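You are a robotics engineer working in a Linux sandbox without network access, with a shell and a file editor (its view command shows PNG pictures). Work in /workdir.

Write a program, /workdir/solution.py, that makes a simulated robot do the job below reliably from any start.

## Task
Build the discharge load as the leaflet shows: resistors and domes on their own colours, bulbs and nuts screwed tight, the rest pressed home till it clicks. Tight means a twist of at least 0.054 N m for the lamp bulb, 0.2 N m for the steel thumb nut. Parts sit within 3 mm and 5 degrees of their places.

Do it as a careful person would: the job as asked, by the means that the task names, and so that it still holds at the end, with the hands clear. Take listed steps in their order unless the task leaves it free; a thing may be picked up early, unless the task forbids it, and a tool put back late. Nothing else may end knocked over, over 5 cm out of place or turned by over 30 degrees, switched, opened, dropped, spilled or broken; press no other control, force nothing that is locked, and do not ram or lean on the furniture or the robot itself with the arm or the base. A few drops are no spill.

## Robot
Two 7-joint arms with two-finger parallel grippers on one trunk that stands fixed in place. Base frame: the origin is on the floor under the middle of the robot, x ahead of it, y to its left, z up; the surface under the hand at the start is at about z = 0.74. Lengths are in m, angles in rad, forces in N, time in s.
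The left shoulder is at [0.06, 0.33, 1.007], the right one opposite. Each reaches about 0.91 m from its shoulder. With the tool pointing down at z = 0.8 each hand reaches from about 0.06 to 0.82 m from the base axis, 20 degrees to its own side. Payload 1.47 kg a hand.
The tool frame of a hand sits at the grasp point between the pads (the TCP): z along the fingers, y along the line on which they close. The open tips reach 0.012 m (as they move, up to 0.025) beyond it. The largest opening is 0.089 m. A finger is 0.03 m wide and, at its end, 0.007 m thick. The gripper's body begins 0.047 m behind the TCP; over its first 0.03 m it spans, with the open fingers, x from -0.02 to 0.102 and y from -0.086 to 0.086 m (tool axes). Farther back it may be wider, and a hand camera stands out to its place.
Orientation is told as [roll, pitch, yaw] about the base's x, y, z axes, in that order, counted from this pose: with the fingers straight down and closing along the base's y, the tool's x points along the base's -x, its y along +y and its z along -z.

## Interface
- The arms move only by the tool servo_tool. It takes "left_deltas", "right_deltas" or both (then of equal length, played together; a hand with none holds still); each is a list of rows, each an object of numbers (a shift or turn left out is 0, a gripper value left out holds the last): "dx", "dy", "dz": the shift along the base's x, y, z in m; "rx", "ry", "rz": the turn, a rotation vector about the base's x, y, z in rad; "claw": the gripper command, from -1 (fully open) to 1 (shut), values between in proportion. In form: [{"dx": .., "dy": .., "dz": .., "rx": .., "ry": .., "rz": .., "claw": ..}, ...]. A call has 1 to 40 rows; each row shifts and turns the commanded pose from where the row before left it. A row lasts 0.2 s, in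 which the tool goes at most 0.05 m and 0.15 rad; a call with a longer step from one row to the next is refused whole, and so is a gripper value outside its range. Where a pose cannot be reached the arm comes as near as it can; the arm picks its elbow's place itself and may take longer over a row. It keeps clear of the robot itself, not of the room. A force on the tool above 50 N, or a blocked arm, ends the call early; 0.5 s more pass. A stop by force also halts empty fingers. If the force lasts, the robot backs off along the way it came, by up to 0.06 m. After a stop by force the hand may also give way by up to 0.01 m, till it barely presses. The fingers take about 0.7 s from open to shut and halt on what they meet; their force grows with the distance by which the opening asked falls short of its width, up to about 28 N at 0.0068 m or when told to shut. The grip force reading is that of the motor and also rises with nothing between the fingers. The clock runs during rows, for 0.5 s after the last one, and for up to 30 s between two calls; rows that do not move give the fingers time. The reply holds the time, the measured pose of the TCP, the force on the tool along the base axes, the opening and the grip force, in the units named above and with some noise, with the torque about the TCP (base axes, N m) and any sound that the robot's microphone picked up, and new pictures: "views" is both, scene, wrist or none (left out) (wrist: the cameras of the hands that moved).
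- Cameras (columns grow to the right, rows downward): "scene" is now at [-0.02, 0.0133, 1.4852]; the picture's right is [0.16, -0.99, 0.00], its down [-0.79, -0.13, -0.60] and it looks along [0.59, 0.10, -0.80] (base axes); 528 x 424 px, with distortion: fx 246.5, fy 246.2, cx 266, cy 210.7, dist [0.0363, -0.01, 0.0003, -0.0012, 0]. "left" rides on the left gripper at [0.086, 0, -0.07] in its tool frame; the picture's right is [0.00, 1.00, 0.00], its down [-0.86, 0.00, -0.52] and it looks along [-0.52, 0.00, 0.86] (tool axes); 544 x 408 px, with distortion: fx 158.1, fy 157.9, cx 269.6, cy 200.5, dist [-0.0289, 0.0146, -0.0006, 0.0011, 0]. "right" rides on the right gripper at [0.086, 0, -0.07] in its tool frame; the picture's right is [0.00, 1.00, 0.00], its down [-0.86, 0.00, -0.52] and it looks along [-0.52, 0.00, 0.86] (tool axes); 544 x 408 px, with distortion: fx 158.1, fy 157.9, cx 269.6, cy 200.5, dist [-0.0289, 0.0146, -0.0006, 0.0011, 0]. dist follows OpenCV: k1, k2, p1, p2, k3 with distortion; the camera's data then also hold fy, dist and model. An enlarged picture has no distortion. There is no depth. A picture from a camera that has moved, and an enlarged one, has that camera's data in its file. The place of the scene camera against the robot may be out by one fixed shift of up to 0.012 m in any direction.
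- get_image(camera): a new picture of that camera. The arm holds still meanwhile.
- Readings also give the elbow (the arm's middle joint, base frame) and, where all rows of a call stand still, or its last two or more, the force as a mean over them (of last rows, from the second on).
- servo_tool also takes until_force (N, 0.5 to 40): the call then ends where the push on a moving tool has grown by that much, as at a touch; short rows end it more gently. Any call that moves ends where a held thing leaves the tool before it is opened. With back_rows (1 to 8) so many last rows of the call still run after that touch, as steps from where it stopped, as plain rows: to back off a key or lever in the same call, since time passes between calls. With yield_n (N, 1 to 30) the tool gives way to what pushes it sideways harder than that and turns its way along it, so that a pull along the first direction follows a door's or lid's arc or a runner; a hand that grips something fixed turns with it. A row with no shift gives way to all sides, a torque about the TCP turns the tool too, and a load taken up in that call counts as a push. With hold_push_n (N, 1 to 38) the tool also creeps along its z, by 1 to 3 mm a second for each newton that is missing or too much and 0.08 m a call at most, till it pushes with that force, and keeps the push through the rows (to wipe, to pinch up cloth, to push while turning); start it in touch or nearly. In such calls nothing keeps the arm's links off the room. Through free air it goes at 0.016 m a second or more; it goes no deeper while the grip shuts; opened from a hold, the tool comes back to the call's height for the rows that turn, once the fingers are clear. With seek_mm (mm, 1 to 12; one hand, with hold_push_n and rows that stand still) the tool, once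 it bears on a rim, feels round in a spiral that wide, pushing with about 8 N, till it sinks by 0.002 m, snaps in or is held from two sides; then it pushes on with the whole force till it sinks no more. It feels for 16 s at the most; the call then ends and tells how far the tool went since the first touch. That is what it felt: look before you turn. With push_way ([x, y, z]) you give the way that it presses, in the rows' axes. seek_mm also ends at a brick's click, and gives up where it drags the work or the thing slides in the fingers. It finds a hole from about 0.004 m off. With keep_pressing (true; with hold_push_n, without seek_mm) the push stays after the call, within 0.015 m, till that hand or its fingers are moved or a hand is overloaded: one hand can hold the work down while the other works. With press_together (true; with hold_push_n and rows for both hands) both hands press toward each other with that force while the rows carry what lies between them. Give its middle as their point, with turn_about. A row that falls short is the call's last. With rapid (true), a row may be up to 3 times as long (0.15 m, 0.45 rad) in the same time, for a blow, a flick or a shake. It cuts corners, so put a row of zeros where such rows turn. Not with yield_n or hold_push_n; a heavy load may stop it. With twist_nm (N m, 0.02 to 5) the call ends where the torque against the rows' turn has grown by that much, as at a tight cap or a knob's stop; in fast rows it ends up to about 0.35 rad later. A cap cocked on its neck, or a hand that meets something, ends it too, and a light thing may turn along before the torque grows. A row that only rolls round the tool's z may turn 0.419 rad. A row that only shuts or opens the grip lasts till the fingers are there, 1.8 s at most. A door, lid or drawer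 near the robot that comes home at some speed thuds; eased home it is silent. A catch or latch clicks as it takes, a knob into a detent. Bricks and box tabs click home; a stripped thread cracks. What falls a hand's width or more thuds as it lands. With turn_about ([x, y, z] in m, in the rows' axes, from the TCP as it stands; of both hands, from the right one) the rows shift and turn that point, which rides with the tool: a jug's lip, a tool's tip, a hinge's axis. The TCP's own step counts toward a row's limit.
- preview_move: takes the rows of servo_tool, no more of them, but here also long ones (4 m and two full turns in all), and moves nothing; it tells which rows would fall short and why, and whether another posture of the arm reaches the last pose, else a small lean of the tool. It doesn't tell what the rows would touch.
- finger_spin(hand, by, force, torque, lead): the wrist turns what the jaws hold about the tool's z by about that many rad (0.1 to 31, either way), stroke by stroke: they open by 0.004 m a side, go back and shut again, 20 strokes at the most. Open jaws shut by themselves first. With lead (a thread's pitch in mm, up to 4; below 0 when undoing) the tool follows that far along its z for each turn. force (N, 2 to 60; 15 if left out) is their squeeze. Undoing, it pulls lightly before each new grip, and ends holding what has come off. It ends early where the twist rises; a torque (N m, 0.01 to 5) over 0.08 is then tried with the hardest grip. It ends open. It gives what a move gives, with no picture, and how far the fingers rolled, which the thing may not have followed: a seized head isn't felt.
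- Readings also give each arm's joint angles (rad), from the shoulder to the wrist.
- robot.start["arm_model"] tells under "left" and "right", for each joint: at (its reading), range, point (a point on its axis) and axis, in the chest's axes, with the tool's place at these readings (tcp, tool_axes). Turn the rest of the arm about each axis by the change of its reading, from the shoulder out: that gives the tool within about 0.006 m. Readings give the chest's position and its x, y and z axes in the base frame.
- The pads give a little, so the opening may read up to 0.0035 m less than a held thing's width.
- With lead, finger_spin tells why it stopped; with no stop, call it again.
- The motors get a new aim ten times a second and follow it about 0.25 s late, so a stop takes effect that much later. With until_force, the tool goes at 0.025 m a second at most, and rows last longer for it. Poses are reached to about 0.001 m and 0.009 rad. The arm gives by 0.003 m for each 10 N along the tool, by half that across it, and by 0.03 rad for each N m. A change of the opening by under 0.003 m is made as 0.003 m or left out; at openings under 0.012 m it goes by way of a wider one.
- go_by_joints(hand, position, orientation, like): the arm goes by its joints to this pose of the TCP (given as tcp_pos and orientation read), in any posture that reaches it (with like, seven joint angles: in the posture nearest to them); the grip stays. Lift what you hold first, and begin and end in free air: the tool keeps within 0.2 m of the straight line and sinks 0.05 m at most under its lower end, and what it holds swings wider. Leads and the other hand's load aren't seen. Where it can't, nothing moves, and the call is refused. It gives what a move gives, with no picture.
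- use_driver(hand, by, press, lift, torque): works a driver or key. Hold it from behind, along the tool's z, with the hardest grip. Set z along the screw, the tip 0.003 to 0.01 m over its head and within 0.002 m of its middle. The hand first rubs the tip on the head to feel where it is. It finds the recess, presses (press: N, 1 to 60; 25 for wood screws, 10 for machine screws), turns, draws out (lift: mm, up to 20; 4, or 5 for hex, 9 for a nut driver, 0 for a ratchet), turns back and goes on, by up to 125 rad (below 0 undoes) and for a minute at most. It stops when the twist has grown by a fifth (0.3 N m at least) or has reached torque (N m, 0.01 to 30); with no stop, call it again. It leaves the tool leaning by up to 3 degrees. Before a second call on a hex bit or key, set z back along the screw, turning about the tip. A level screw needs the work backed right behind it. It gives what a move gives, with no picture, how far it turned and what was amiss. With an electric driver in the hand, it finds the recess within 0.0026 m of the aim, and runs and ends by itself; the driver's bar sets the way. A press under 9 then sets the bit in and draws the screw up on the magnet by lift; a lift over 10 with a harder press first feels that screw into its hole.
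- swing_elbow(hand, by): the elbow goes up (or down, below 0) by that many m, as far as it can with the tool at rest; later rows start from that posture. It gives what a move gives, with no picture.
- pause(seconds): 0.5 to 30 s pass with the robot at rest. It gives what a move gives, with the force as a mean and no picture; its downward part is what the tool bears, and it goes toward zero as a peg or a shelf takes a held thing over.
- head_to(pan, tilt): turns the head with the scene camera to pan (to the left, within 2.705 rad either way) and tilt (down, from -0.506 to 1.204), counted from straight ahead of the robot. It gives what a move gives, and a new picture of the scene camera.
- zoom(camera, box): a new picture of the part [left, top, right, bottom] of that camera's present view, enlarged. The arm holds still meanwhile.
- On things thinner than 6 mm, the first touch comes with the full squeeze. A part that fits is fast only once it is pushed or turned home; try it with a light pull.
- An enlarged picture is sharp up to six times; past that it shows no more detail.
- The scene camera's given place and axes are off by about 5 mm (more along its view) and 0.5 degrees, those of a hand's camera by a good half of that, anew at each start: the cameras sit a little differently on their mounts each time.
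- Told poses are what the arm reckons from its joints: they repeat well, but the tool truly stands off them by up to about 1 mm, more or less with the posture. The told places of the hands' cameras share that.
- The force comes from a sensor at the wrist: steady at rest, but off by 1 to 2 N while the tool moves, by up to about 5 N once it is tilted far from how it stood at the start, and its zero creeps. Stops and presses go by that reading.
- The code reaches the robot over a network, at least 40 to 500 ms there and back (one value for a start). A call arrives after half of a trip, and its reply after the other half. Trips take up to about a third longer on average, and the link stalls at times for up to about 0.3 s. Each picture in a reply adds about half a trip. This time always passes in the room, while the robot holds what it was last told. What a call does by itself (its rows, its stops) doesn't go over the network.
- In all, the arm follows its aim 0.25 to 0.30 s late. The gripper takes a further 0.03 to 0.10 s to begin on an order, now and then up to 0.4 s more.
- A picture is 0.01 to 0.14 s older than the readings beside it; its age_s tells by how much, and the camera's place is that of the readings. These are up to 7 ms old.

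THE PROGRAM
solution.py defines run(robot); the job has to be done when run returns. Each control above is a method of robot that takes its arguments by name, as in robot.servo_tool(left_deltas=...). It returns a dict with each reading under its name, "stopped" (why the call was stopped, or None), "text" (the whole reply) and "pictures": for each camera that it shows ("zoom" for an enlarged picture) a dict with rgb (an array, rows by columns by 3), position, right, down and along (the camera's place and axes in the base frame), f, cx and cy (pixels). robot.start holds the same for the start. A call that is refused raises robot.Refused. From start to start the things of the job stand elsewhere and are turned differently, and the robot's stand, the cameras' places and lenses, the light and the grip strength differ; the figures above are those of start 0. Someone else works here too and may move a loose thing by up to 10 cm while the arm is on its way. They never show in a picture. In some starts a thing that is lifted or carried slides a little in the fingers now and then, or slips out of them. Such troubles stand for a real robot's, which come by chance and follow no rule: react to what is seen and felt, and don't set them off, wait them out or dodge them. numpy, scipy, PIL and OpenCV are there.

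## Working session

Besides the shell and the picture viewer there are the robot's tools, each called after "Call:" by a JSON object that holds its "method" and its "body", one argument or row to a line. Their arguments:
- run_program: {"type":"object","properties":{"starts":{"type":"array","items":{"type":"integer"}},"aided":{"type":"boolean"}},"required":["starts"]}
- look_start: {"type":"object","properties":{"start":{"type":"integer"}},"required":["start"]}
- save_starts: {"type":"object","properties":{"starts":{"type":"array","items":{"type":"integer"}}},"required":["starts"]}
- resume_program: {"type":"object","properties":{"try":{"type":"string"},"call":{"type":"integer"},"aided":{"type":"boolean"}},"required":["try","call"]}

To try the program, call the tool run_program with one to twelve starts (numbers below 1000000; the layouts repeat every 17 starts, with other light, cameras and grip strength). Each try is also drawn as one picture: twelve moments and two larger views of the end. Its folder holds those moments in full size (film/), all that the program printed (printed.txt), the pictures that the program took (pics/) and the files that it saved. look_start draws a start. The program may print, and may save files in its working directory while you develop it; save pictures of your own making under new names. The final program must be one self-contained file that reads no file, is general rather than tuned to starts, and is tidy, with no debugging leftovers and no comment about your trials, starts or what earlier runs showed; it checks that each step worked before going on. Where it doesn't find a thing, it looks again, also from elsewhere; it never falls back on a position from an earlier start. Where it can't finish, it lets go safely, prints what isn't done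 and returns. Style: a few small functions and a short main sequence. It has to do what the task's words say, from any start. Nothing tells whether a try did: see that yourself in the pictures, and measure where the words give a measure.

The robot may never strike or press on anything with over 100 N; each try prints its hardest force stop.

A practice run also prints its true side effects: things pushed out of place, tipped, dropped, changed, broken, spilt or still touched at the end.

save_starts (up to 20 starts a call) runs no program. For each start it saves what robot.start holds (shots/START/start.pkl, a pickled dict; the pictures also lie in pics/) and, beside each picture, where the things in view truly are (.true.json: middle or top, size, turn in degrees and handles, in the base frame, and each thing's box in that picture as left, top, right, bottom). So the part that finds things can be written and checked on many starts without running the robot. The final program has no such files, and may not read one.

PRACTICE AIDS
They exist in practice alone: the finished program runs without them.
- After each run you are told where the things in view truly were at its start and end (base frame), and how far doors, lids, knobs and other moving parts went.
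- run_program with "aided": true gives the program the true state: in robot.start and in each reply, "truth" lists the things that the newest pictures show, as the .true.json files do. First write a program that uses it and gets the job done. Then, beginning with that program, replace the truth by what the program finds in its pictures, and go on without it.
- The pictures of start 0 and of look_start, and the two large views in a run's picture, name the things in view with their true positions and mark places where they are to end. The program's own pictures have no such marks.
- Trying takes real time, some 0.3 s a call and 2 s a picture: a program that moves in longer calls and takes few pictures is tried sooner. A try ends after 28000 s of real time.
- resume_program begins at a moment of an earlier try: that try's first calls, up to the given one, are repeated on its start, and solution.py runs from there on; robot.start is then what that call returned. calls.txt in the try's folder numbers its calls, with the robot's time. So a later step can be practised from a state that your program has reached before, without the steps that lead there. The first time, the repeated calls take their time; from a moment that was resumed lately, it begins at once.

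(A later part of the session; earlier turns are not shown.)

Call:
{"method": "run_program", "body": {
  "starts": [51,58]
}}

```text
start 51: the program ran to its end; ended at 1101 s after 544 calls; force stops 0; side effects: none; picture: runs/012_start51/film.png
truly, at the start (base frame, m): fan bridge middle [0.705, 0.384, 0.761], turned -73.0 degrees; green power resistor middle [0.469, 0.224, 0.749], turned 99.0 degrees; brown power resistor middle [0.422, 0.37, 0.749], turned 23.0 degrees; blue power resistor middle [0.431, 0.445, 0.749], turned 170.0 degrees; cooling fan middle [0.539, 0.605, 0.752], turned -41.0 degrees; fan guard middle [0.678, 0.549, 0.748], turned 71.0 degrees; cartridge fuse middle [0.46, 0.029, 0.747], turned -170.0 degrees; lamp bulb middle [0.406, -0.041, 0.751], turned -87.0 degrees; red lamp dome middle [0.709, -0.192, 0.758], turned -90.0 degrees; link plug middle [0.329, -0.008, 0.746], turned -34.0 degrees; steel thumb nut middle [0.746, -0.063, 0.746], turned -144.0 degrees; cartridge fuse middle [0.488, -0.06, 0.747], turned 38.0 degrees; lamp bulb middle [0.891, -0.185, 0.751], turned -157.0 degrees; green lamp dome middle [0.452, -0.313, 0.758], turned -88.0 degrees; link plug middle [0.424, -0.138, 0.746], turned 75.0 degrees; steel thumb nut middle [0.623, -0.36, 0.746], turned -1.0 degrees
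truly, at the end (base frame, m): fan bridge middle [0.705, 0.384, 0.761], turned -73.0 degrees; green power resistor middle [0.637, 0.222, 0.782], turned 90.0 degrees; brown power resistor middle [0.603, 0.222, 0.784], turned -90.0 degrees; blue power resistor middle [0.569, 0.222, 0.779], turned 90.0 degrees; cooling fan middle [0.539, 0.605, 0.752], turned -41.0 degrees; fan guard middle [0.678, 0.549, 0.748], turned 71.0 degrees; cartridge fuse middle [0.584, 0.074, 0.78], turned 90.0 degrees; lamp bulb middle [0.647, 0.095, 0.794], turned 94.0 degrees; red lamp dome middle [0.709, -0.192, 0.758], turned -90.0 degrees; link plug middle [0.399, 0.09, 0.746], turned -90.0 degrees; steel thumb nut middle [0.746, -0.063, 0.746], turned -144.0 degrees; cartridge fuse middle [0.554, 0.075, 0.78], turned 90.0 degrees; lamp bulb middle [0.647, 0.039, 0.794], turned -142.0 degrees; green lamp dome middle [0.452, -0.313, 0.758], turned -88.0 degrees; link plug middle [0.57, -0.017, 0.778], turned 90.0 degrees; steel thumb nut middle [0.623, -0.36, 0.746], turned -1.0 degrees
Traceback (most recent call last):
  File "solution.py", line 1622, in run
    try: main(Logged(robot))
         ~~~~^^^^^^^^^^^^^^^
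  File "solution.py", line 1557, in run
    do_step(bench, parts)
    ~~~~~~~^^^^^^^^^^^^^^
  File "solution.py", line 1543, in do_step
    search(bench, part)
    ~~~~~~^^^^^^^^^^^^^
  File "solution.py", line 1526, in search
    hand, middle = bench.hands[y < 0], np.array([x + 0.05, y])
                   ~~~~~~~~~~~^^^^^^^
TypeError: list indices must be integers or slices, not numpy.bool

start 58: the program ran to its end; ended at 1081 s after 510 calls; force stops 0; side effects: none; picture: runs/012_start58/film.png
truly, at the start (base frame, m): fan bridge middle [0.811, 0.34, 0.761], turned -58.0 degrees; green power resistor middle [0.464, 0.031, 0.749], turned -100.0 degrees; brown power resistor middle [0.435, 0.198, 0.749], turned 57.0 degrees; blue power resistor middle [0.454, 0.487, 0.749], turned -74.0 degrees; cooling fan middle [0.679, 0.561, 0.752], turned 41.0 degrees; fan guard middle [0.551, 0.439, 0.748], turned 145.0 degrees; cartridge fuse middle [0.56, -0.433, 0.747], turned 121.0 degrees; lamp bulb middle [0.658, -0.317, 0.751], turned 11.0 degrees; red lamp dome middle [0.421, -0.324, 0.758], turned 123.0 degrees; link plug middle [0.69, -0.359, 0.746], turned 75.0 degrees; steel thumb nut middle [0.725, 0.054, 0.746], turned 153.0 degrees; cartridge fuse middle [0.68, -0.301, 0.747], turned 85.0 degrees; lamp bulb middle [0.425, -0.124, 0.751], turned -106.0 degrees; green lamp dome middle [0.351, -0.11, 0.758], turned 143.0 degrees; link plug middle [0.399, -0.247, 0.746], turned 167.0 degrees; steel thumb nut middle [0.679, -0.414, 0.746], turned 79.0 degrees
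truly, at the end (base frame, m): fan bridge middle [0.811, 0.34, 0.761], turned -58.0 degrees; green power resistor middle [0.637, 0.122, 0.779], turned -90.0 degrees; brown power resistor middle [0.603, 0.122, 0.782], turned -90.0 degrees; blue power resistor middle [0.569, 0.122, 0.786], turned -90.0 degrees; cooling fan middle [0.679, 0.561, 0.752], turned 41.0 degrees; fan guard middle [0.551, 0.439, 0.748], turned 145.0 degrees; cartridge fuse middle [0.584, -0.025, 0.78], turned 90.0 degrees; lamp bulb middle [0.647, -0.061, 0.794], turned -92.0 degrees; red lamp dome middle [0.421, -0.324, 0.758], turned 123.0 degrees; link plug middle [0.334, -0.011, 0.746], turned -46.0 degrees; steel thumb nut middle [0.725, 0.054, 0.746], turned 153.0 degrees; cartridge fuse middle [0.554, -0.025, 0.781], turned 90.0 degrees; lamp bulb middle [0.647, -0.005, 0.794], turned 95.0 degrees; green lamp dome middle [0.351, -0.11, 0.758], turned 143.0 degrees; link plug middle [0.591, -0.113, 0.783], turned 90.0 degrees; steel thumb nut middle [0.679, -0.414, 0.746], turned 79.0 degrees
Stopped (link plug: the right arm has no free way). Not fitted: link plug, red dome, green dome, fuse cover, fan bridge, thumb nut, thumb nut, fan, fan guard
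```

```bash
cd /workdir; cut -c1-210 runs/012_start51/notes.txt | grep -v "^\[[0-9]*\] \(board\|at grasp\|crossing\|width\)"
```

```text
[33] aligned [603.3 136.6 740.5  -0.1   0.1  -0. ] [-0.6  1.  -2.  -0.1  0.1  0.1] 0.1473
[53] aligned [603.1 136.1 740.1  -0.1   0.1   0.2] [ 3.1 -1.2  4.1  0.1  0.1 -0.4] 0.1664
[55] aligned [603.1 136.1 740.    0.   -0.    0.2] [3.2 2.2 2.4 0.3 0.3 0.1] 0.0677
[63] lost ['stand']
[63] ===== green resistor 0
[63] plan green resistor seat 1.0 l w18+3.0 tilt 0/0 skew 0.00 hold [ 0.  0. 19.]
[75] refined green resistor [469.2 223.6 748.3  -0.1  -0.    9.5] [0.71 0.67]
[75] plan green resistor seat 1.1 l w18+3.0 tilt 0/0 skew -0.00 hold [ 0.  0. 19.]
[84] inhand [-0.1 -0.1 -0.1  0.  -0.2  0.3] 0.6862 0.6862
[87] inhand [-0.5 -0.1 -0.3  0.   0.1 -0. ] 0.7308 0.7308
[89] touch [ 0.2 -0.4  6.1 -0.1 -0.1 -0.2] [ 0.3 -0.3 -0.6] [ 0.04 -0.06  0.  ] 0.018 |
[90] heard: servo_tool snap
[90] press [ 0.3 -0.  -5.   0.   0.  -0.2] [ 4.6  0.5 -7.6] [ 0.03 -0.11 -0.06] 0.0176 | heard=snap
[94] inspect [ 0.2  0.   1.9  0.4 -0.  -0.1] 0.6382
[94] ===== brown resistor 1
[94] plan brown resistor seat 1.8 l w18+3.0 tilt 0/0 skew 0.00 hold [ 0.  0. 19.]
[106] refined brown resistor [422.1 369.4 748.6   0.3   0.2 112.9] [0.74 0.67]
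[106] plan brown resistor seat 1.8 l w18+3.0 tilt -0/0 skew 0.00 hold [ 0.  0. 19.]
[115] inhand [ 0.3  0.1  0.1 -0.   0.   0.2] 0.6928 0.6928
[118] inhand [ 0.3 -0.3  0.1  0.  -0.   0. ] 0.6498 0.6498
[120] touch [ 0.2 -0.1  6.1  0.1 -0.2 -0. ] [ 0.7 -0.5 -0.9] [0.04 0.   0.  ] 0.018 |
[121] heard: servo_tool snap
[121] press [ 0.2  0.7 -4.7 -0.   0.1 -0.1] [ 5.3 -1.6 -8.9] [-0.03 -0.05 -0.01] 0.0176 | heard=snap
[125] inspect [-0.   0.1  4.9  0.   0.  -0.2] 0.5807
[125] ===== blue resistor 2
[125] plan blue resistor seat 1.7 l w18+3.0 tilt 0/0 skew 0.00 hold [-0. -0. 19.]
[138] refined blue resistor [431.2 444.6 748.7   0.   -0.   80.1] [0.71 0.67]
[138] plan blue resistor seat 1.7 l w18+3.0 tilt -0/0 skew -0.00 hold [ 0.  0. 19.]
[145] inhand [ 0.1  0.   0.  -0.  -0.1  0.1] 0.8075 0.8075
[148] inhand [-0.1 -0.1 -0.   0.  -0.1 -0.3] 0.6829 0.6829
[150] touch [-0.2  0.2  6.1 -0.1 -0.   0.1] [ 0.3 -0.7 -1.2] [ 0.1  -0.05  0.1 ] 0.018 |
[151] press [-0.   0.7 -2.1 -0.1 -0.   0. ] [ 1.4 -1.3 -3.2] [ 0.01 -0.06  0.06] 0.0176 |
[157] inspect [-0.2  0.   7.5  0.1  0.   0. ] 0.6707
[159] above [   0.4    0.2    7.8    0.1    0.2 -179.7] [ 0.  -0.2  0. ] [0.02 0.01 0.01] 0.0028 |
[160] heard: servo_tool snap
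[160] top press [  -0.7    1.3   -0.6    1.4   -0.4 -179.9] [-2.8 -0.3  3.8] [0.01 0.04 0.05] 0.0 | heard=snap
[163] inspect [-0.   0.   0.3 -0.1  0.  -0. ] 0.4316
[163] ===== bulb 3
[163] plan bulb seat 3.9 l w22+3.0 tilt 53/-37 skew -0.00 hold [-2. -0. 26.]
[176] refined bulb [407.1 -41.9 751.1 -71.9  67.8  71.5] [0.83 0.79]
[176] plan bulb seat 3.9 l w22+3.0 tilt 53/-37 skew -0.00 hold [-2.  0. 26.]
[186] inhand [  4.    0.1  -5.3  -0.2 -16.    0.1] 0.5843 0.3798
[189] inhand [ 0.1  0.1  0.1 -0.1  0.1  0.1] 0.6299 0.6299
[191] touch [ 0.2  0.2 14.5  0.1 -0.2 -0.2] [ 0.1  0.2 -0.2] [0.04 0.04 0.  ] 0.0216 |
[192] stopped: servo_tool stopped in row 3 (left hand): it sank and bears again, or is held from two sides; the commanded pose is now the measured one
[192] seek [-1.5  1.5 11.7 -0.  -2.  -0.8] [ 0.3 -0.1  0.3] [0.01 0.02 0.  ] 0.0216 |  first touch=[-0.0027, 0.001, -0.003]
[198] inspect [-0.   0.   7.3 -0.  -0.1  0. ] 0.7408
[200] above [  0.1  -0.2   6.8  -0.    0.2 150.3] [ 0.1 -0.5 -0.1] [0.07 0.03 0.01] 0.0356 |
[201] spin [  0.1   1.2  -0.6   0.1  -0.3 -20.3] [ 0.  -0.3  0. ] [ 0.04 -0.01  0.01] 0.0324 | ngers rolled=18.675 strokes=7
[202] stopped: finger_spin the twist at the wrist rose to the torque asked for
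[202] spin [ -0.4   1.3  -0.6   0.4   0.5 154.6] [ 0.2  0.  -0.3] [0.   0.03 0.  ] 0.0324 | ngers rolled=0.017 strokes=2
[205] inspect [ 0.  -0.  -0.9  0.2 -0.1 -0. ] 0.78
[205] ===== bulb 4
[205] plan bulb aside 3.2 r w14+3.0 tilt 45/45 skew 0.00 hold [ 3.  0. 30.]
[220] refined bulb [ 891.1 -185.8  751.1  -17.9   89.2   17.7] [0.74 0.7 ]
[220] plan bulb aside 3.1 r w14+3.0 tilt 45/45 skew -0.00 hold [ 3.  0. 30.]
[230] ===== fuse 5
[230] plan fuse seat 3.3 r w51+3.0 tilt 0/0 skew -0.01 hold [ 8.  0. 21.]
[241] refined fuse [460.6  28.  747.1   0.8   0.3 100.4] [0.72 0.7 ]
[241] plan fuse seat 3.3 r w51+3.0 tilt 1/0 skew -0.01 hold [ 8.  0. 21.]
[250] inhand [ 0.6  0.3  0.6 -0.1  0.   0.2] 0.5164 0.5164
[253] inhand [-0.1  0.6 -0.1  0.  -0.   0.1] 0.5997 0.5997
[255] touch [-1.1  0.5  5.  -0.2  0.2 -0.4] [ 0.3  1.1 -0.9] [ 0.03 -0.01 -0.15] 0.0508 |
[256] press [-1.   0.   0.5 -0.  -2.3 -0.5] [-2.1 -0.3  1.2] [-0.1   0.09 -0.09] 0.0508 |
[262] inspect [-0.  -0.   1.6  0.2 -0.   0. ] 0.6346
[264] above [-0.1  0.2  1.7  0.2  0.1 -0. ] [0.2 0.1 0. ] [-0.01  0.03  0.01] 0.0 |
[265] heard: servo_tool snap
[265] top press [ 0.5  0.2 -0.7  0.8 -2.1 -0. ] [-0.7  0.   3.4] [-0.04  0.04  0.  ] 0.0 | heard=snap
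[268] inspect [-0.1  0.   0.5 -0.   0.   0.1] 0.6328
[268] ===== fuse 6
[268] plan fuse seat 3.8 r w51+3.0 tilt 2/0 skew 0.03 hold [ 8.  0. 21.]
[281] refined fuse [487.6 -60.3 746.7  -0.    0.2 128.1] [0.75 0.72]
[281] plan fuse seat 3.8 r w51+3.0 tilt 0/0 skew 0.00 hold [ 8.  0. 21.]
[288] inhand [-0.5  0.4 -0.4  0.1 -0.   0.1] 0.65 0.65
[291] inhand [ 0.2  0.2  0.3  0.  -0.  -0. ] 0.7045 0.7045
[293] touch [-0.3  0.9  5.6  0.   0.1 -0.1] [ 0.3 -0.1  0.1] [0.11 0.01 0.06] 0.0508 |
[294] press [-0.3  0.7  1.7  0.1 -1.8 -0.2] [-2.  -0.4  1.2] [-0.01  0.08  0.03] 0.0508 |
[300] inspect [-0.1  0.   1.2  0.1  0.  -0. ] 0.7001
[302] above [-0.2 -0.1  1.1  0.1 -0.   0. ] [0.  0.  0.4] [ 0.   -0.01  0.02] 0.0 |
[303] heard: servo_tool snap
[303] top press [ 0.9  0.  -0.2  1.  -2.2  0.1] [-0.9 -0.1  1.9] [-0.04  0.01  0.  ] 0.0 | heard=snap
[306] inspect [ 0.   0.  -1.   0.  -0.   0.1] 0.7249
[306] ===== bulb 4
[306] plan bulb seat 4.0 r w22+3.0 tilt -45/45 skew 0.00 hold [ 1.  0. 27.]
[314] plan bulb seat 4.3 r w22+3.0 tilt -45/45 skew 0.00 hold [ 1.  0. 27.]
[322] refined bulb [ 349.3   97.   751.2 -119.3   15.9  118.9] [0.59 0.56 0.27 0.42 0.55 0.26 0.56 0.56 0.57 0.3 ]
[322] plan bulb seat 4.3 r w22+3.0 tilt -38/53 skew -0.00 hold [-4.  0. 28.]
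[332] inhand [-2.   0.2  6.4  0.2  4.7  0.2] 0.4745 0.3186
[335] inhand [0.1 0.2 0.1 0.1 0.1 0.1] 0.6251 0.6251
[337] touch [0.7 2.1 5.7 0.3 0.1 0. ] [0.9 2.3 0.9] [0.02 0.   0.01] 0.0216 |
[346] inspect [ 0.   0.   7.9 -0.  -0.2  0. ] 0.7752
[348] above [  -0.2    0.5    7.3   -0.1    0.1 -135.1] [ 0.2 -0.5  0.5] [0.08 0.03 0.01] 0.0356 |
[349] stopped: finger_spin the twist at the wrist rose to the torque asked for
[349] spin [ -0.7   0.8   0.9   0.4   0.7 109.1] [ 0.1 -0.2  0.3] [0.04 0.01 0.01] 0.0328 | ngers rolled=17.977 strokes=8
[350] stopped: finger_spin the twist at the wrist rose to the torque asked for
[350] spin [ -0.7   0.9   0.9   0.5   0.6 106.9] [0.1 0.1 0.2] [-0.01  0.01  0.01] 0.0328 | ngers rolled=0.017 strokes=2
[353] inspect [ 0.  -0.  -0.6 -0.3  0.3  0. ] 0.8305
[353] ===== relay 7
[353] plan relay seat 3.9 r w28+3.0 tilt -29/60 skew -0.02 hold [-5. -0. 34.]
[359] plan relay seat 4.1 r w28+3.0 tilt 40/-53 skew 0.02 hold [ 1. -0. 36.]
[364] lookalikes [1.144  0.8261]
[364] lookalikes [1.1409 0.8265]
[364] refined relay [ 626.7 -118.3  761.8   85.2   33.9   34.8] [0.5  0.6  0.57 0.57 0.58 0.33 0.56 0.59 0.29 0.43]
[364] plan relay seat 3.5 r w28+3.0 tilt -30/60 skew -0.01 hold [-9.  0. 28.]
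[372] lookalikes [0.4638 0.497 ]
[372] lookalikes [0.9171 1.255 ]
[372] refined relay [ 625.9 -117.4  761.2  -41.3  101.3 -100.7] [0.28 0.63 0.35 0.43 0.64 0.46 0.29 0.43 0.19 0.33]
[372] plan relay seat 3.5 r w28+3.0 tilt -30/60 skew -0.01 hold [-9.  0. 28.]
[381] inhand [-2.4  0.1  8.5  0.  13.4  0.4] 0.5938 0.4906
[384] inhand [ 0.1  0.1  5.5  0.1 10.5  0.1] 0.7332 0.6829
[387] inhand [-0.2 -0.  -0.3 -0.1 -0.1 -0.1] 0.7794 0.7794
[389] touch [-0.1  0.3 -1.1  0.1 -0.2  0.1] [-0.4 -0.1  0.6] [-0.06  0.02  0.02] 0.028 |
[390] press [-1.3  0.1  0.9  0.1  0.   0.1] [ 0.3  0.2 -0.1] [-0.06  0.03  0.04] 0.028 |
[396] inspect [ 0.  -0.   9.7  0.4 -0.2  0.1] 0.2602
[398] above [ 0.  -0.1  9.  -0.   0.2  0. ] [ 0.1 -0.3  0.3] [0.04 0.01 0.02] 0.012 |
[399] top press [-0.6 -2.  -0.7 -0.   0.1  0. ] [ 0.  -0.4  0.2] [0.05 0.   0.01] 0.012 |
[400] NO CLICK
[402] inspect [-0.   0.   5.2  0.  -0.3  0. ] 0.163
[402] TROUBLE it does not go home
[402] ===== link plug 8
[402] plan link plug seat 4.5 r w32+3.0 tilt -38/53 skew 0.00 hold [-2.  0. 34.]
[413] refined link plug [ 422.5 -138.1  745.9   11.9   88.9  -11.9] [0.79 0.75]
[413] plan link plug seat 4.4 r w32+3.0 tilt -37/53 skew -0.00 hold [-2.  0. 34.]
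[423] inhand [ 6.1  0.   1.6  0.1 13.9 -0.1] 0.7844 0.3856
[426] inhand [-0.2  0.1 -0.2  0.1  0.5  0. ] 0.8556 0.8556
[428] touch [ 0.5 -0.1 16.3  0.2 -0.1  0.1] [-0.3  0.2  0.4] [ 0.01 -0.06  0.01] 0.032 |
[429] stopped: servo_tool stopped in row 3 (right hand): it sank and bears again, or is held from two sides; the commanded pose is now the measured one
[429] seek [-6.5 -3.2  1.9 -0.  -1.1 -0.4] [-0.4 -0.4  1.3] [-0.06 -0.05 -0.05] 0.032 |  first touch=[-0.0072, -0.0029, -0.0151]
[430] press [-8.8 -3.  -0.5  1.7 -4.1 -0.5] [0.1 0.3 0. ] [-0.03 -0.02 -0.02] 0.032 |
[438] inspect [ 0.  -0.   6.4  0.1  0.2  0.1] 0.2249
[440] above [ -0.4  -0.3   6.8  -0.3   0.3 180. ] [0.  0.  0.3] [0.   0.   0.02] 0.016 |
[441] top press [  0.1   0.3   1.4  -0.2   0.2 180. ] [ 0.  -0.2  0.1] [ 0.03 -0.01  0.01] 0.016 |
[442] NO CLICK
[444] inspect [ 0.  -0.   8.6  0.3  0.2  0. ] 0.2448
[444] TROUBLE it does not go home
[444] ===== link plug 9
[444] plan link plug aside 1.0 r w32+3.0 tilt 0/0 skew 0.00 hold [ 8.  0. 22.]
[456] refined link plug [329.2  -8.7 746.5  93.5  49.4 -93.8] [0.69 0.63]
[456] plan link plug aside 0.9 r w32+3.0 tilt -0/-0 skew 0.00 hold [ 8. -0. 22.]
[464] ===== relay 7
[464] plan relay seat 0.7 r w28+3.0 tilt 8/8 skew -0.00 hold [-1. -0. 23.]
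[470] plan relay seat 3.2 r w28+3.0 tilt 45/-45 skew 0.00 hold [ 4.  0. 30.]
[476] lookalikes [1.2941 0.7984]
[476] lookalikes [1.2928 0.717 ]
[476] refined relay [ 672.6 -139.3  754.7   54.1  -87.6  -90.4] [0.7  0.66]
[476] plan relay seat 3.1 r w28+3.0 tilt 44/-45 skew -0.01 hold [ 4.  0. 30.]
[486] inhand [-0.7  0.3 -3.2 -0.8 -4.7  0.1] 0.6454 0.4126
[489] inhand [ 0.1 -0.   0.1 -0.3 -0.3 -0.4] 0.8101 0.8101
[491] touch [-0.1  0.3 11.5  0.  -0.2  0.1] [0.3 1.  0. ] [-0.05 -0.01  0.06] 0.028 |
[492] stopped: servo_tool stopped in row 3 (right hand): it sank and bears again, or is held from two sides; the commanded pose is now the measured one
[492] seek [-0.3 -0.6  9.4  1.  -0.6  0. ] [-0.4 -0.6  1. ] [ 0.02 -0.04  0.1 ] 0.028 |  first touch=[-0.0004, -0.001, -0.0019]
[496] REFUSED go_by_joints it found no way there; nothing moved
[498] REFUSED go_by_joints it found no way there; nothing moved
[501] stopped: go_by_joints stopped (right hand): the held thing left the tool; the commanded pose is now the measured one
[501] TROUBLE it slipped from the fingers
[501] ===== link plug 8
[514] plan link plug aside 1.1 l w32+3.0 tilt 3/3 skew -0.05 hold [ 4.  0. 22.]
[526] refined link plug [390.7   9.3 746.  -98.9  43.5  98.6] [0.66 0.62 0.64 0.62 0.63 0.63 0.49 0.63 0.63 0.61]
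[526] plan link plug aside 0.9 l w32+3.0 tilt -0/-0 skew -0.01 hold [ 8.  0. 22.]
[534] ===== link plug 9
[544] Traceback (most recent call last):
  File "solution.py", line 1622, in run
    try: main(Logged(robot))
         ~~~~^^^^^^^^^^^^^^^
  File "solution.py", line 1557, in run
    do_step(bench, parts)
    ~~~~~~~^^^^^^^^^^^^^^
  File "solution.py", line 1543, in do_step
    search(bench, part)
    ~~~~~~^^^^^^^^^^^^^
  File "solution.py", line 1526, in search
    hand, middle = bench.hands[y < 0], np.array([x + 0.05, y])
                   ~~~~~~~~~~~^^^^^^^
TypeError: list indices must be integers or slices, not numpy.bool

[544] real time 851.1828 in calls 737.5358
```

```bash
cd /workdir && cut -c1-210 runs/012_start58/notes.txt | grep -v "^\[[0-9]*\] \(board\|at grasp\|crossing\|width\|plan\|lookal\)"
```

```text
[31] aligned [603.6  37.2 740.2   0.    0.1  -0. ] [-2.7 -1.1  1.5  0.   0.   0.1] 0.1995
[51] aligned [604.3  37.7 740.8   0.2   0.1  -0.3] [ 3.5  1.1  0.1 -0.2 -0.2  0.2] 0.156
[53] aligned [604.3  37.7 740.   -0.   -0.   -0.3] [-7.9  2.1  9.2 -0.3 -0.4  0.3] 0.1273
[61] lost ['stand']
[61] ===== green resistor 0
[73] refined green resistor [464.5  31.6 749.   -0.1  -0.1 170.3] [0.74 0.71]
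[82] inhand [-0.  -0.5 -0.  -0.  -0.3  0.1] 0.7042 0.7042
[85] inhand [ 0.3 -0.4  0.  -0.  -0.1 -0.1] 0.7285 0.7285
[87] touch [ 0.   0.2  5.9 -0.1 -0.1  0.2] [ 0.9 -0.5 -0.4] [ 0.05 -0.03 -0.02] 0.018 |
[88] heard: servo_tool snap
[88] press [ 0.   0.8 -4.3 -0.4 -0.2  0.1] [ 9.1 -2.6 -8.8] [-0.23 -0.11 -0.03] 0.0175 | heard=snap
[92] inspect [ 0.1 -0.   0.7  0.  -0.   0.1] 0.5597
[92] ===== brown resistor 1
[104] refined brown resistor [435.6 198.3 749.    0.1   0.1 146.9] [0.7  0.68]
[113] inhand [-0.4 -0.4 -0.2 -0.  -0.  -0.1] 0.7076 0.7076
[116] inhand [-0.  -0.1 -0.  -0.  -0.1  0. ] 0.6438 0.6438
[118] touch [-0.2  0.2  6.8 -0.1  0.   0.2] [ 0.3 -0.4 -0.3] [0.03 0.04 0.02] 0.018 |
[119] heard: servo_tool snap
[119] press [-0.1  0.4 -5.2 -0.3  0.2  0.2] [ 4.8 -3.7 -9.4] [-0.15  0.04  0.04] 0.0175 | heard=snap
[123] inspect [ 0.   0.1  3.1  0.5 -0.   0. ] 0.6267
[123] ===== blue resistor 2
[136] refined blue resistor [454.5 487.5 748.5   0.4   0.1  15.7] [0.71 0.68]
[145] inhand [-0.3 -0.5 -0.5  0.  -0.  -0.1] 0.7823 0.7823
[148] inhand [ 0.1 -0.2 -0.1  0.  -0.1 -0. ] 0.7315 0.7315
[150] touch [-0.6 -0.3  6.4  0.1 -0.1  0.2] [ 1.  -0.9 -0.4] [0.15 0.07 0.06] 0.018 |
[151] heard: servo_tool snap
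[151] press [-0.3  0.5 -4.1 -0.1 -0.   0.2] [ 4.8 -2.6 -7.6] [0.06 0.03 0.03] 0.0175 | heard=snap
[152] heard: servo_tool pop
[155] inspect [-0.1  0.1  7.3 -0.  -0.   0.1] 0.6712
[155] ===== bulb 3
[167] refined bulb [ 425.6 -122.8  751.8  -57.3   76.5   57. ] [0.87 0.84]
[174] refined bulb [ 425.5 -123.4  751.5  -57.3   76.7   57. ] [0.8  0.78]
[183] inhand [ 6.7  0.  -3.8 -0.1  0.5  0.1] 0.3762 0.2823
[186] inhand [ -1.4   0.4   1.   -0.2 -15.8   0.1] 0.4395 0.3834
[189] inhand [-0.4  0.4 -0.4 -0.4  0.2  0.2] 0.609 0.609
[191] touch [-0.1  0.  11.8  0.1 -0.   0.1] [ 0.6 -0.8 -1.2] [ 0.04  0.06 -0.02] 0.022 |
[197] inspect [ 0.   0.   7.2 -0.2 -0.   0. ] 0.7686
[199] above [ -0.8   0.4   7.2  -0.3  -0.1 149.7] [ 0.5 -0.5  0.3] [0.08 0.09 0.  ] 0.0355 |
[200] spin [ -0.7  -0.2  -0.7   0.6  -0.8 -20.2] [ 0.4  0.2 -0.3] [-0.03  0.06  0.01] 0.0325 | ngers rolled=18.675 strokes=7
[201] stopped: finger_spin the twist at the wrist rose to the torque asked for
[201] spin [ -0.4  -0.4  -0.5  -0.8  -0.8 154. ] [ 0.7 -0.5  0. ] [0.07 0.11 0.01] 0.0325 | ngers rolled=0.017 strokes=2
[204] inspect [ 0.1 -0.  -0.8  0.2  0.  -0. ] 0.7917
[204] ===== bulb 4
[219] refined bulb [ 658.7 -316.   750.5   61.4   74.2  -61.2] [0.74 0.72]
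[226] refined bulb [ 658.6 -316.   750.9   61.4   74.2  -61.2] [0.72 0.69]
[236] ===== fuse 5
[248] refined fuse [ 560.6 -433.   746.     0.2    0.5   31.1] [0.73 0.7 ]
[257] inhand [-0.3 -0.3 -0.2 -0.2 -0.  -0. ] 0.7182 0.7182
[260] inhand [ 0.2  0.1  0.2 -0.1 -0.   0.1] 0.6461 0.6461
[262] touch [-0.9 -0.3  5.  -0.1 -0.3 -0.1] [ 0.4  0.3 -0.4] [-0.02  0.02  0.01] 0.0512 |
[263] press [-0.8  0.   1.8 -0.4 -2.4 -0.1] [-2.5  0.2  0.6] [-0.11  0.07  0.  ] 0.0512 |
[269] inspect [-0.   0.1  2.   0.2  0.   0. ] 0.6472
[271] above [ 0.4  0.7  2.2  0.1 -0.1  0.2] [0.4 0.  1. ] [ 0.   -0.01  0.01] 0.0 |
[272] heard: servo_tool snap
[272] top press [-0.3  0.1 -0.9  0.5 -2.2  0.1] [-2.1 -1.   3.4] [-0.06  0.06  0.  ] 0.0 | heard=snap
[275] inspect [-0.   0.  -0.5 -0.1 -0.   0.1] 0.6977
[275] ===== fuse 6
[287] refined fuse [ 681.4 -300.8  747.3    0.1   -0.    -5. ] [0.64 0.61 0.61 0.61 0.6  0.61 0.61 0.61 0.6  0.6 ]
[294] inhand [ 0.  -0.2  0.2  0.   0.  -0.1] 0.6851 0.6851
[297] inhand [-0.1 -0.1  0.  -0.1  0.   0.1] 0.571 0.571
[299] touch [ 0.  -0.1  6.2 -0.3 -0.2  0.1] [ 1.   0.3 -0.6] [0.07 0.05 0.07] 0.0508 |
[300] heard: servo_tool snap
[300] press [ 0.2  0.2  1.1 -0.1 -2.  -0. ] [-1.9 -0.3  1. ] [-0.07  0.12 -0.03] 0.0508 | heard=snap
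[304] inspect [-0.   0.1  1.1 -0.2 -0.  -0.1] 0.6376
[304] ===== bulb 4
[316] refined bulb [ 396.9   16.3  751.4  119.9   15.7 -119. ] [0.88 0.85]
[326] refined bulb [ 397.3   16.5  751.2  120.    15.7 -119. ] [0.84 0.8 ]
[336] inhand [-3.3 -0.4  0.6  0.3 -3.1 -0.2] 0.6095 0.4062
[339] inhand [ 0.2 -0.3  0.1 -0.1 -0.1  0. ] 0.628 0.628
[341] touch [ 0.   0.8  8.4 -0.1  0.1 -0.2] [0.3 1.  1.1] [-0.04  0.04 -0.02] 0.022 |
[347] inspect [ 0.   0.   7.5  0.1 -0.1  0. ] 0.7448
[349] above [  -0.1    0.1    7.2   -0.    -0.1 -150.1] [0.3 0.2 0.2] [-0.05  0.04  0.01] 0.0355 |
[350] stopped: finger_spin the twist at the wrist rose to the torque asked for
[350] spin [-0.6 -0.4 -0.3  0.9  0.3 95.2] [ 0.1  0.  -0.4] [-0.03  0.    0.01] 0.0325 | ngers rolled=17.959 strokes=8
[351] stopped: finger_spin the twist at the wrist rose to the torque asked for
[351] spin [-0.6  0.   0.   0.7  0.1 91.9] [ 0.2  0.  -0.4] [-0.04  0.03  0.01] 0.0325 | ngers rolled=0.017 strokes=2
[354] inspect [-0.  -0.  -1.  -0.1  0.   0. ] 0.8356
[354] ===== relay 7
[367] refined relay [ 745.1 -394.3  754.7   51.2  -91.8  -92.5] [0.81 0.77]
[376] inhand [-0.9 -0.4  4.8 -0.3 13.7 -0.5] 0.5466 0.522
[379] inhand [-0.9 -0.  -1.3  0.1 -8.1  0.2] 0.7375 0.6185
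[382] inhand [-0.3 -0.1 -0.2 -0.3  0.1 -0.1] 0.7468 0.7468
[384] touch [-0.1  0.2  8.9 -0.2 -0.   0.1] [-0.6  0.4  0.2] [-0.01 -0.08  0.01] 0.028 |
[385] press [-0.5  0.  -6.2  1.4 -1.5 -0.2] [-3.8 -0.4  1.9] [-0.11  0.1  -0.24] 0.028 |
[393] inspect [-0.3 -0.   1.8  0.2 -1.9  0.5] 0.499
[395] above [ 0.1  0.3  3.7  0.2 -0.1  0.1] [-1.1 -0.9  2.9] [ 0.05 -0.04  0.03] 0.012 |
[396] heard: servo_tool snap
[396] top press [-0.9  3.4  1.   0.3 -2.   0.1] [-1.5 -0.8  4.2] [-0.06  0.04 -0.02] 0.008 | heard=snap
[399] inspect [ 0.  -0.1  0.3 -0.5 -0.1  0.1] 0.6185
[399] ===== link plug 8
[412] refined link plug [ 399.  -248.1  745.   -60.1   74.2   59.9] [0.84 0.8 ]
[419] REFUSED go_by_joints it found no way there; nothing moved
[420] REFUSED go_by_joints it found no way there; nothing moved
[425] inhand [ 0.1  0.   0.   0.  -0.4 -0.1] 0.8035 0.8035
[428] inhand [-0.1  0.  -0.2  0.  -0.  -0.1] 0.8531 0.8531
[430] touch [-0.1 -0.9  9.5 -0.1  0.1 -0.2] [ 0.6 -0.9 -0.5] [ 0.03 -0.03  0.08] 0.032 |
[431] heard: servo_tool snap
[431] press [-1.7 -0.9 -7.5  0.1 -3.2  0.2] [ 0.4 -0.8  0.6] [-0.04  0.03  0.08] 0.032 | heard=snap
[435] inspect [-0.  -0.  -0.3  0.4 -0.5  0.1] 0.7435
[436] ===== link plug 9
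[449] refined link plug [ 691.  -358.6  746.    11.5   89.6  -11.5] [0.72 0.69]
[459] ===== link plug 9
[460] TROUBLE the right arm has no free way
[460] ===== link plug 9
[461] TROUBLE the right arm has no free way
[461] ===== link plug 9
[462] TROUBLE the right arm has no free way
[462] ===== link plug 9
[463] TROUBLE the right arm has no free way
[463] ===== link plug 9
[474] refined link plug [401.1   1.4 745.6  -0.2 -89.2  -0.3] [0.66 0.65 0.65 0.65 0.65 0.65 0.65 0.65 0.65 0.65]
[478] ===== link plug 9
[489] refined link plug [ 384.1  -15.7  746.1 -123.4    8.9  121.6] [0.66 0.63 0.63 0.62 0.63 0.63 0.56 0.65 0.65 0.49]
[493] ===== link plug 9
[504] refined link plug [ 358.    -7.4  747.6  127.2   10.7 -117.5] [0.63 0.62 0.69 0.62 0.62 0.69 0.62 0.62 0.7  0.6 ]
[510] real time 814.8242 in calls 693.0336
```

```bash
cd /workdir && cat tools/raw.py tools/mont.py; python tools/raw.py 012_start51 left 89 90 91 151 160; cd runs/012_start51; ls | head -80 | tr '\n' ' '; python ../../tools/mont.py /workdir/tmp/m.png 3 1 v0186.jpg v0189.jpg v0381.jpg v0387.jpg v0423.jpg v0426.jpg
```

```text
import pickle,sys
s,L=pickle.load(open(f'/workdir/runs/{sys.argv[1]}/log.pkl','rb')); h=sys.argv[2]
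for i in map(int,sys.argv[3:]):
    n,kw,r,t=L[i-1]
    print(i,n,{k:((len(v),{a:round(b,4) for a,b in v[0].items() if abs(b)>5e-5}) if 'deltas' in k else v) for k,v in kw.items() if k not in('like','position','orientation')},{k.replace(h+'_',''):v for k,v in r.items() if (k.startswith(h) or k not in s and '_mean' not in k) and 'joint' not in k and 'elbow' not in k and 'so far' not in k},r.get('stopped'))
import sys, os, cv2, numpy as np
def mont(files, out, cols=2, scale=1.0):
    if os.path.exists(out): os.remove(out)
    ims=[cv2.imread(f) if isinstance(f,str) else np.ascontiguousarray(f) for f in files]
    ims=[cv2.resize(i,None,fx=scale,fy=scale,interpolation=cv2.INTER_CUBIC if scale>1 else cv2.INTER_AREA) for i in ims]
    for f,i in zip(files,ims):
        if isinstance(f,str): cv2.putText(i,os.path.basename(f)[:-4],(3,12),0,0.42,(0,255,255),1)
    h=max(i.shape[0] for i in ims); w=max(i.shape[1] for i in ims)
    rows=(len(ims)+cols-1)//cols
    M=np.zeros((rows*h,cols*w,3),np.uint8)
    for k,i in enumerate(ims):
        M[(k//cols)*h:(k//cols)*h+i.shape[0],(k%cols)*w:(k%cols)*w+i.shape[1]]=i
    cv2.imwrite(out,M)
if __name__=='__main__':
    mont(sys.argv[4:],sys.argv[1],int(sys.argv[2]),float(sys.argv[3]))
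89 servo_tool {'left_deltas': (10, {'dz': -0.0019}), 'until_force': 4} {'tcp_pos': [0.6369, 0.2211, 0.8041], 'orientation': [-0.004, 0.003, 1.572], 'ft_force': [0.3, -0.3, -0.6], 'torque': [0.04, -0.06, 0.0], 'width': 0.018, 'grip_force': 28.3, 'stopped in row 8 (left hand)': "the force on the tool changed by as much as was asked; the commanded pose now lies on the row's line, as far along as the tool got"} stopped in row 8 (left hand): the force on the tool changed by as much as was asked; the commanded pose now lies on the row's line, as far along as the tool got
90 servo_tool {'left_deltas': (38, {'dx': -0.0008, 'dy': 0.0001, 'dz': -0.0023}), 'until_force': 40} {'tcp_pos': [0.637, 0.2214, 0.793], 'orientation': [-0.002, 0.001, 1.572], 'ft_force': [4.6, 0.5, -7.6], 'torque': [0.03, -0.11, -0.06], 'width': 0.0176, 'grip_force': 28.0, 'heard': 'snap'} None
91 servo_tool {'left_deltas': (1, {'claw': 0.4697})} {'tcp_pos': [0.6371, 0.2214, 0.7936], 'orientation': [-0.002, 0.001, 1.572], 'ft_force': [-0.3, -0.1, -0.2], 'mean force': [-0.13, -0.21, -0.2], 'torque': [0.02, -0.05, 0.01], 'width': 0.0232, 'grip_force': 0.1} None
151 servo_tool {'left_deltas': (38, {'dx': -0.0008, 'dy': 0.0002, 'dz': -0.0023}), 'until_force': 40} {'tcp_pos': [0.5692, 0.2226, 0.7964], 'orientation': [-0.002, 0.005, 1.569], 'ft_force': [1.4, -1.3, -3.2], 'torque': [0.01, -0.06, 0.06], 'width': 0.0176, 'grip_force': 28.1} None
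160 servo_tool {'left_deltas': (39, {'dx': -0.0007, 'dy': 0.0002, 'dz': -0.0023}), 'until_force': 40} {'tcp_pos': [0.5676, 0.2225, 0.8122], 'orientation': [-0.016, 0.004, 1.576], 'ft_force': [-2.8, -0.3, 3.8], 'torque': [0.01, 0.04, 0.05], 'width': 0.0, 'grip_force': 0.1, 'heard': 'snap', 'stopped in row 16 (left hand)': "the force on the tool changed by as much as was asked; the commanded pose now lies on the row's line, as far along as the tool got"} stopped in row 16 (left hand): the force on the tool changed by as much as was asked; the commanded pose now lies on the row's line, as far along as the tool got
calls.txt film film.png log.pkl notes.txt pics printed.txt solution.py state0063.pkl state0088.pkl state0094.pkl state0119.pkl state0125.pkl state0149.pkl state0163.pkl state0190.pkl state0200.pkl state0205.pkl state0230.pkl state0254.pkl state0268.pkl state0292.pkl state0306.pkl state0336.pkl state0348.pkl state0353.pkl state0388.pkl state0402.pkl state0427.pkl state0444.pkl state0464.pkl state0490.pkl state0501.pkl state0534.pkl v0075.jpg v0084.jpg v0087.jpg v0094.jpg v0106.jpg v0115.jpg v0118.jpg v0125.jpg v0138.jpg v0145.jpg v0148.jpg v0157.jpg v0163.jpg v0176.jpg v0186.jpg v0189.jpg v0198.jpg v0205.jpg v0220.jpg v0241.jpg v0250.jpg v0253.jpg v0262.jpg v0268.jpg v0281.jpg v0288.jpg v0291.jpg v0300.jpg v0306.jpg v0322.jpg v0332.jpg v0335.jpg v0346.jpg v0353.jpg v0364.jpg v0372.jpg v0381.jpg v0384.jpg v0387.jpg v0396.jpg v0402.jpg v0413.jpg v0423.jpg v0426.jpg v0438.jpg v0444.jpg 
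```

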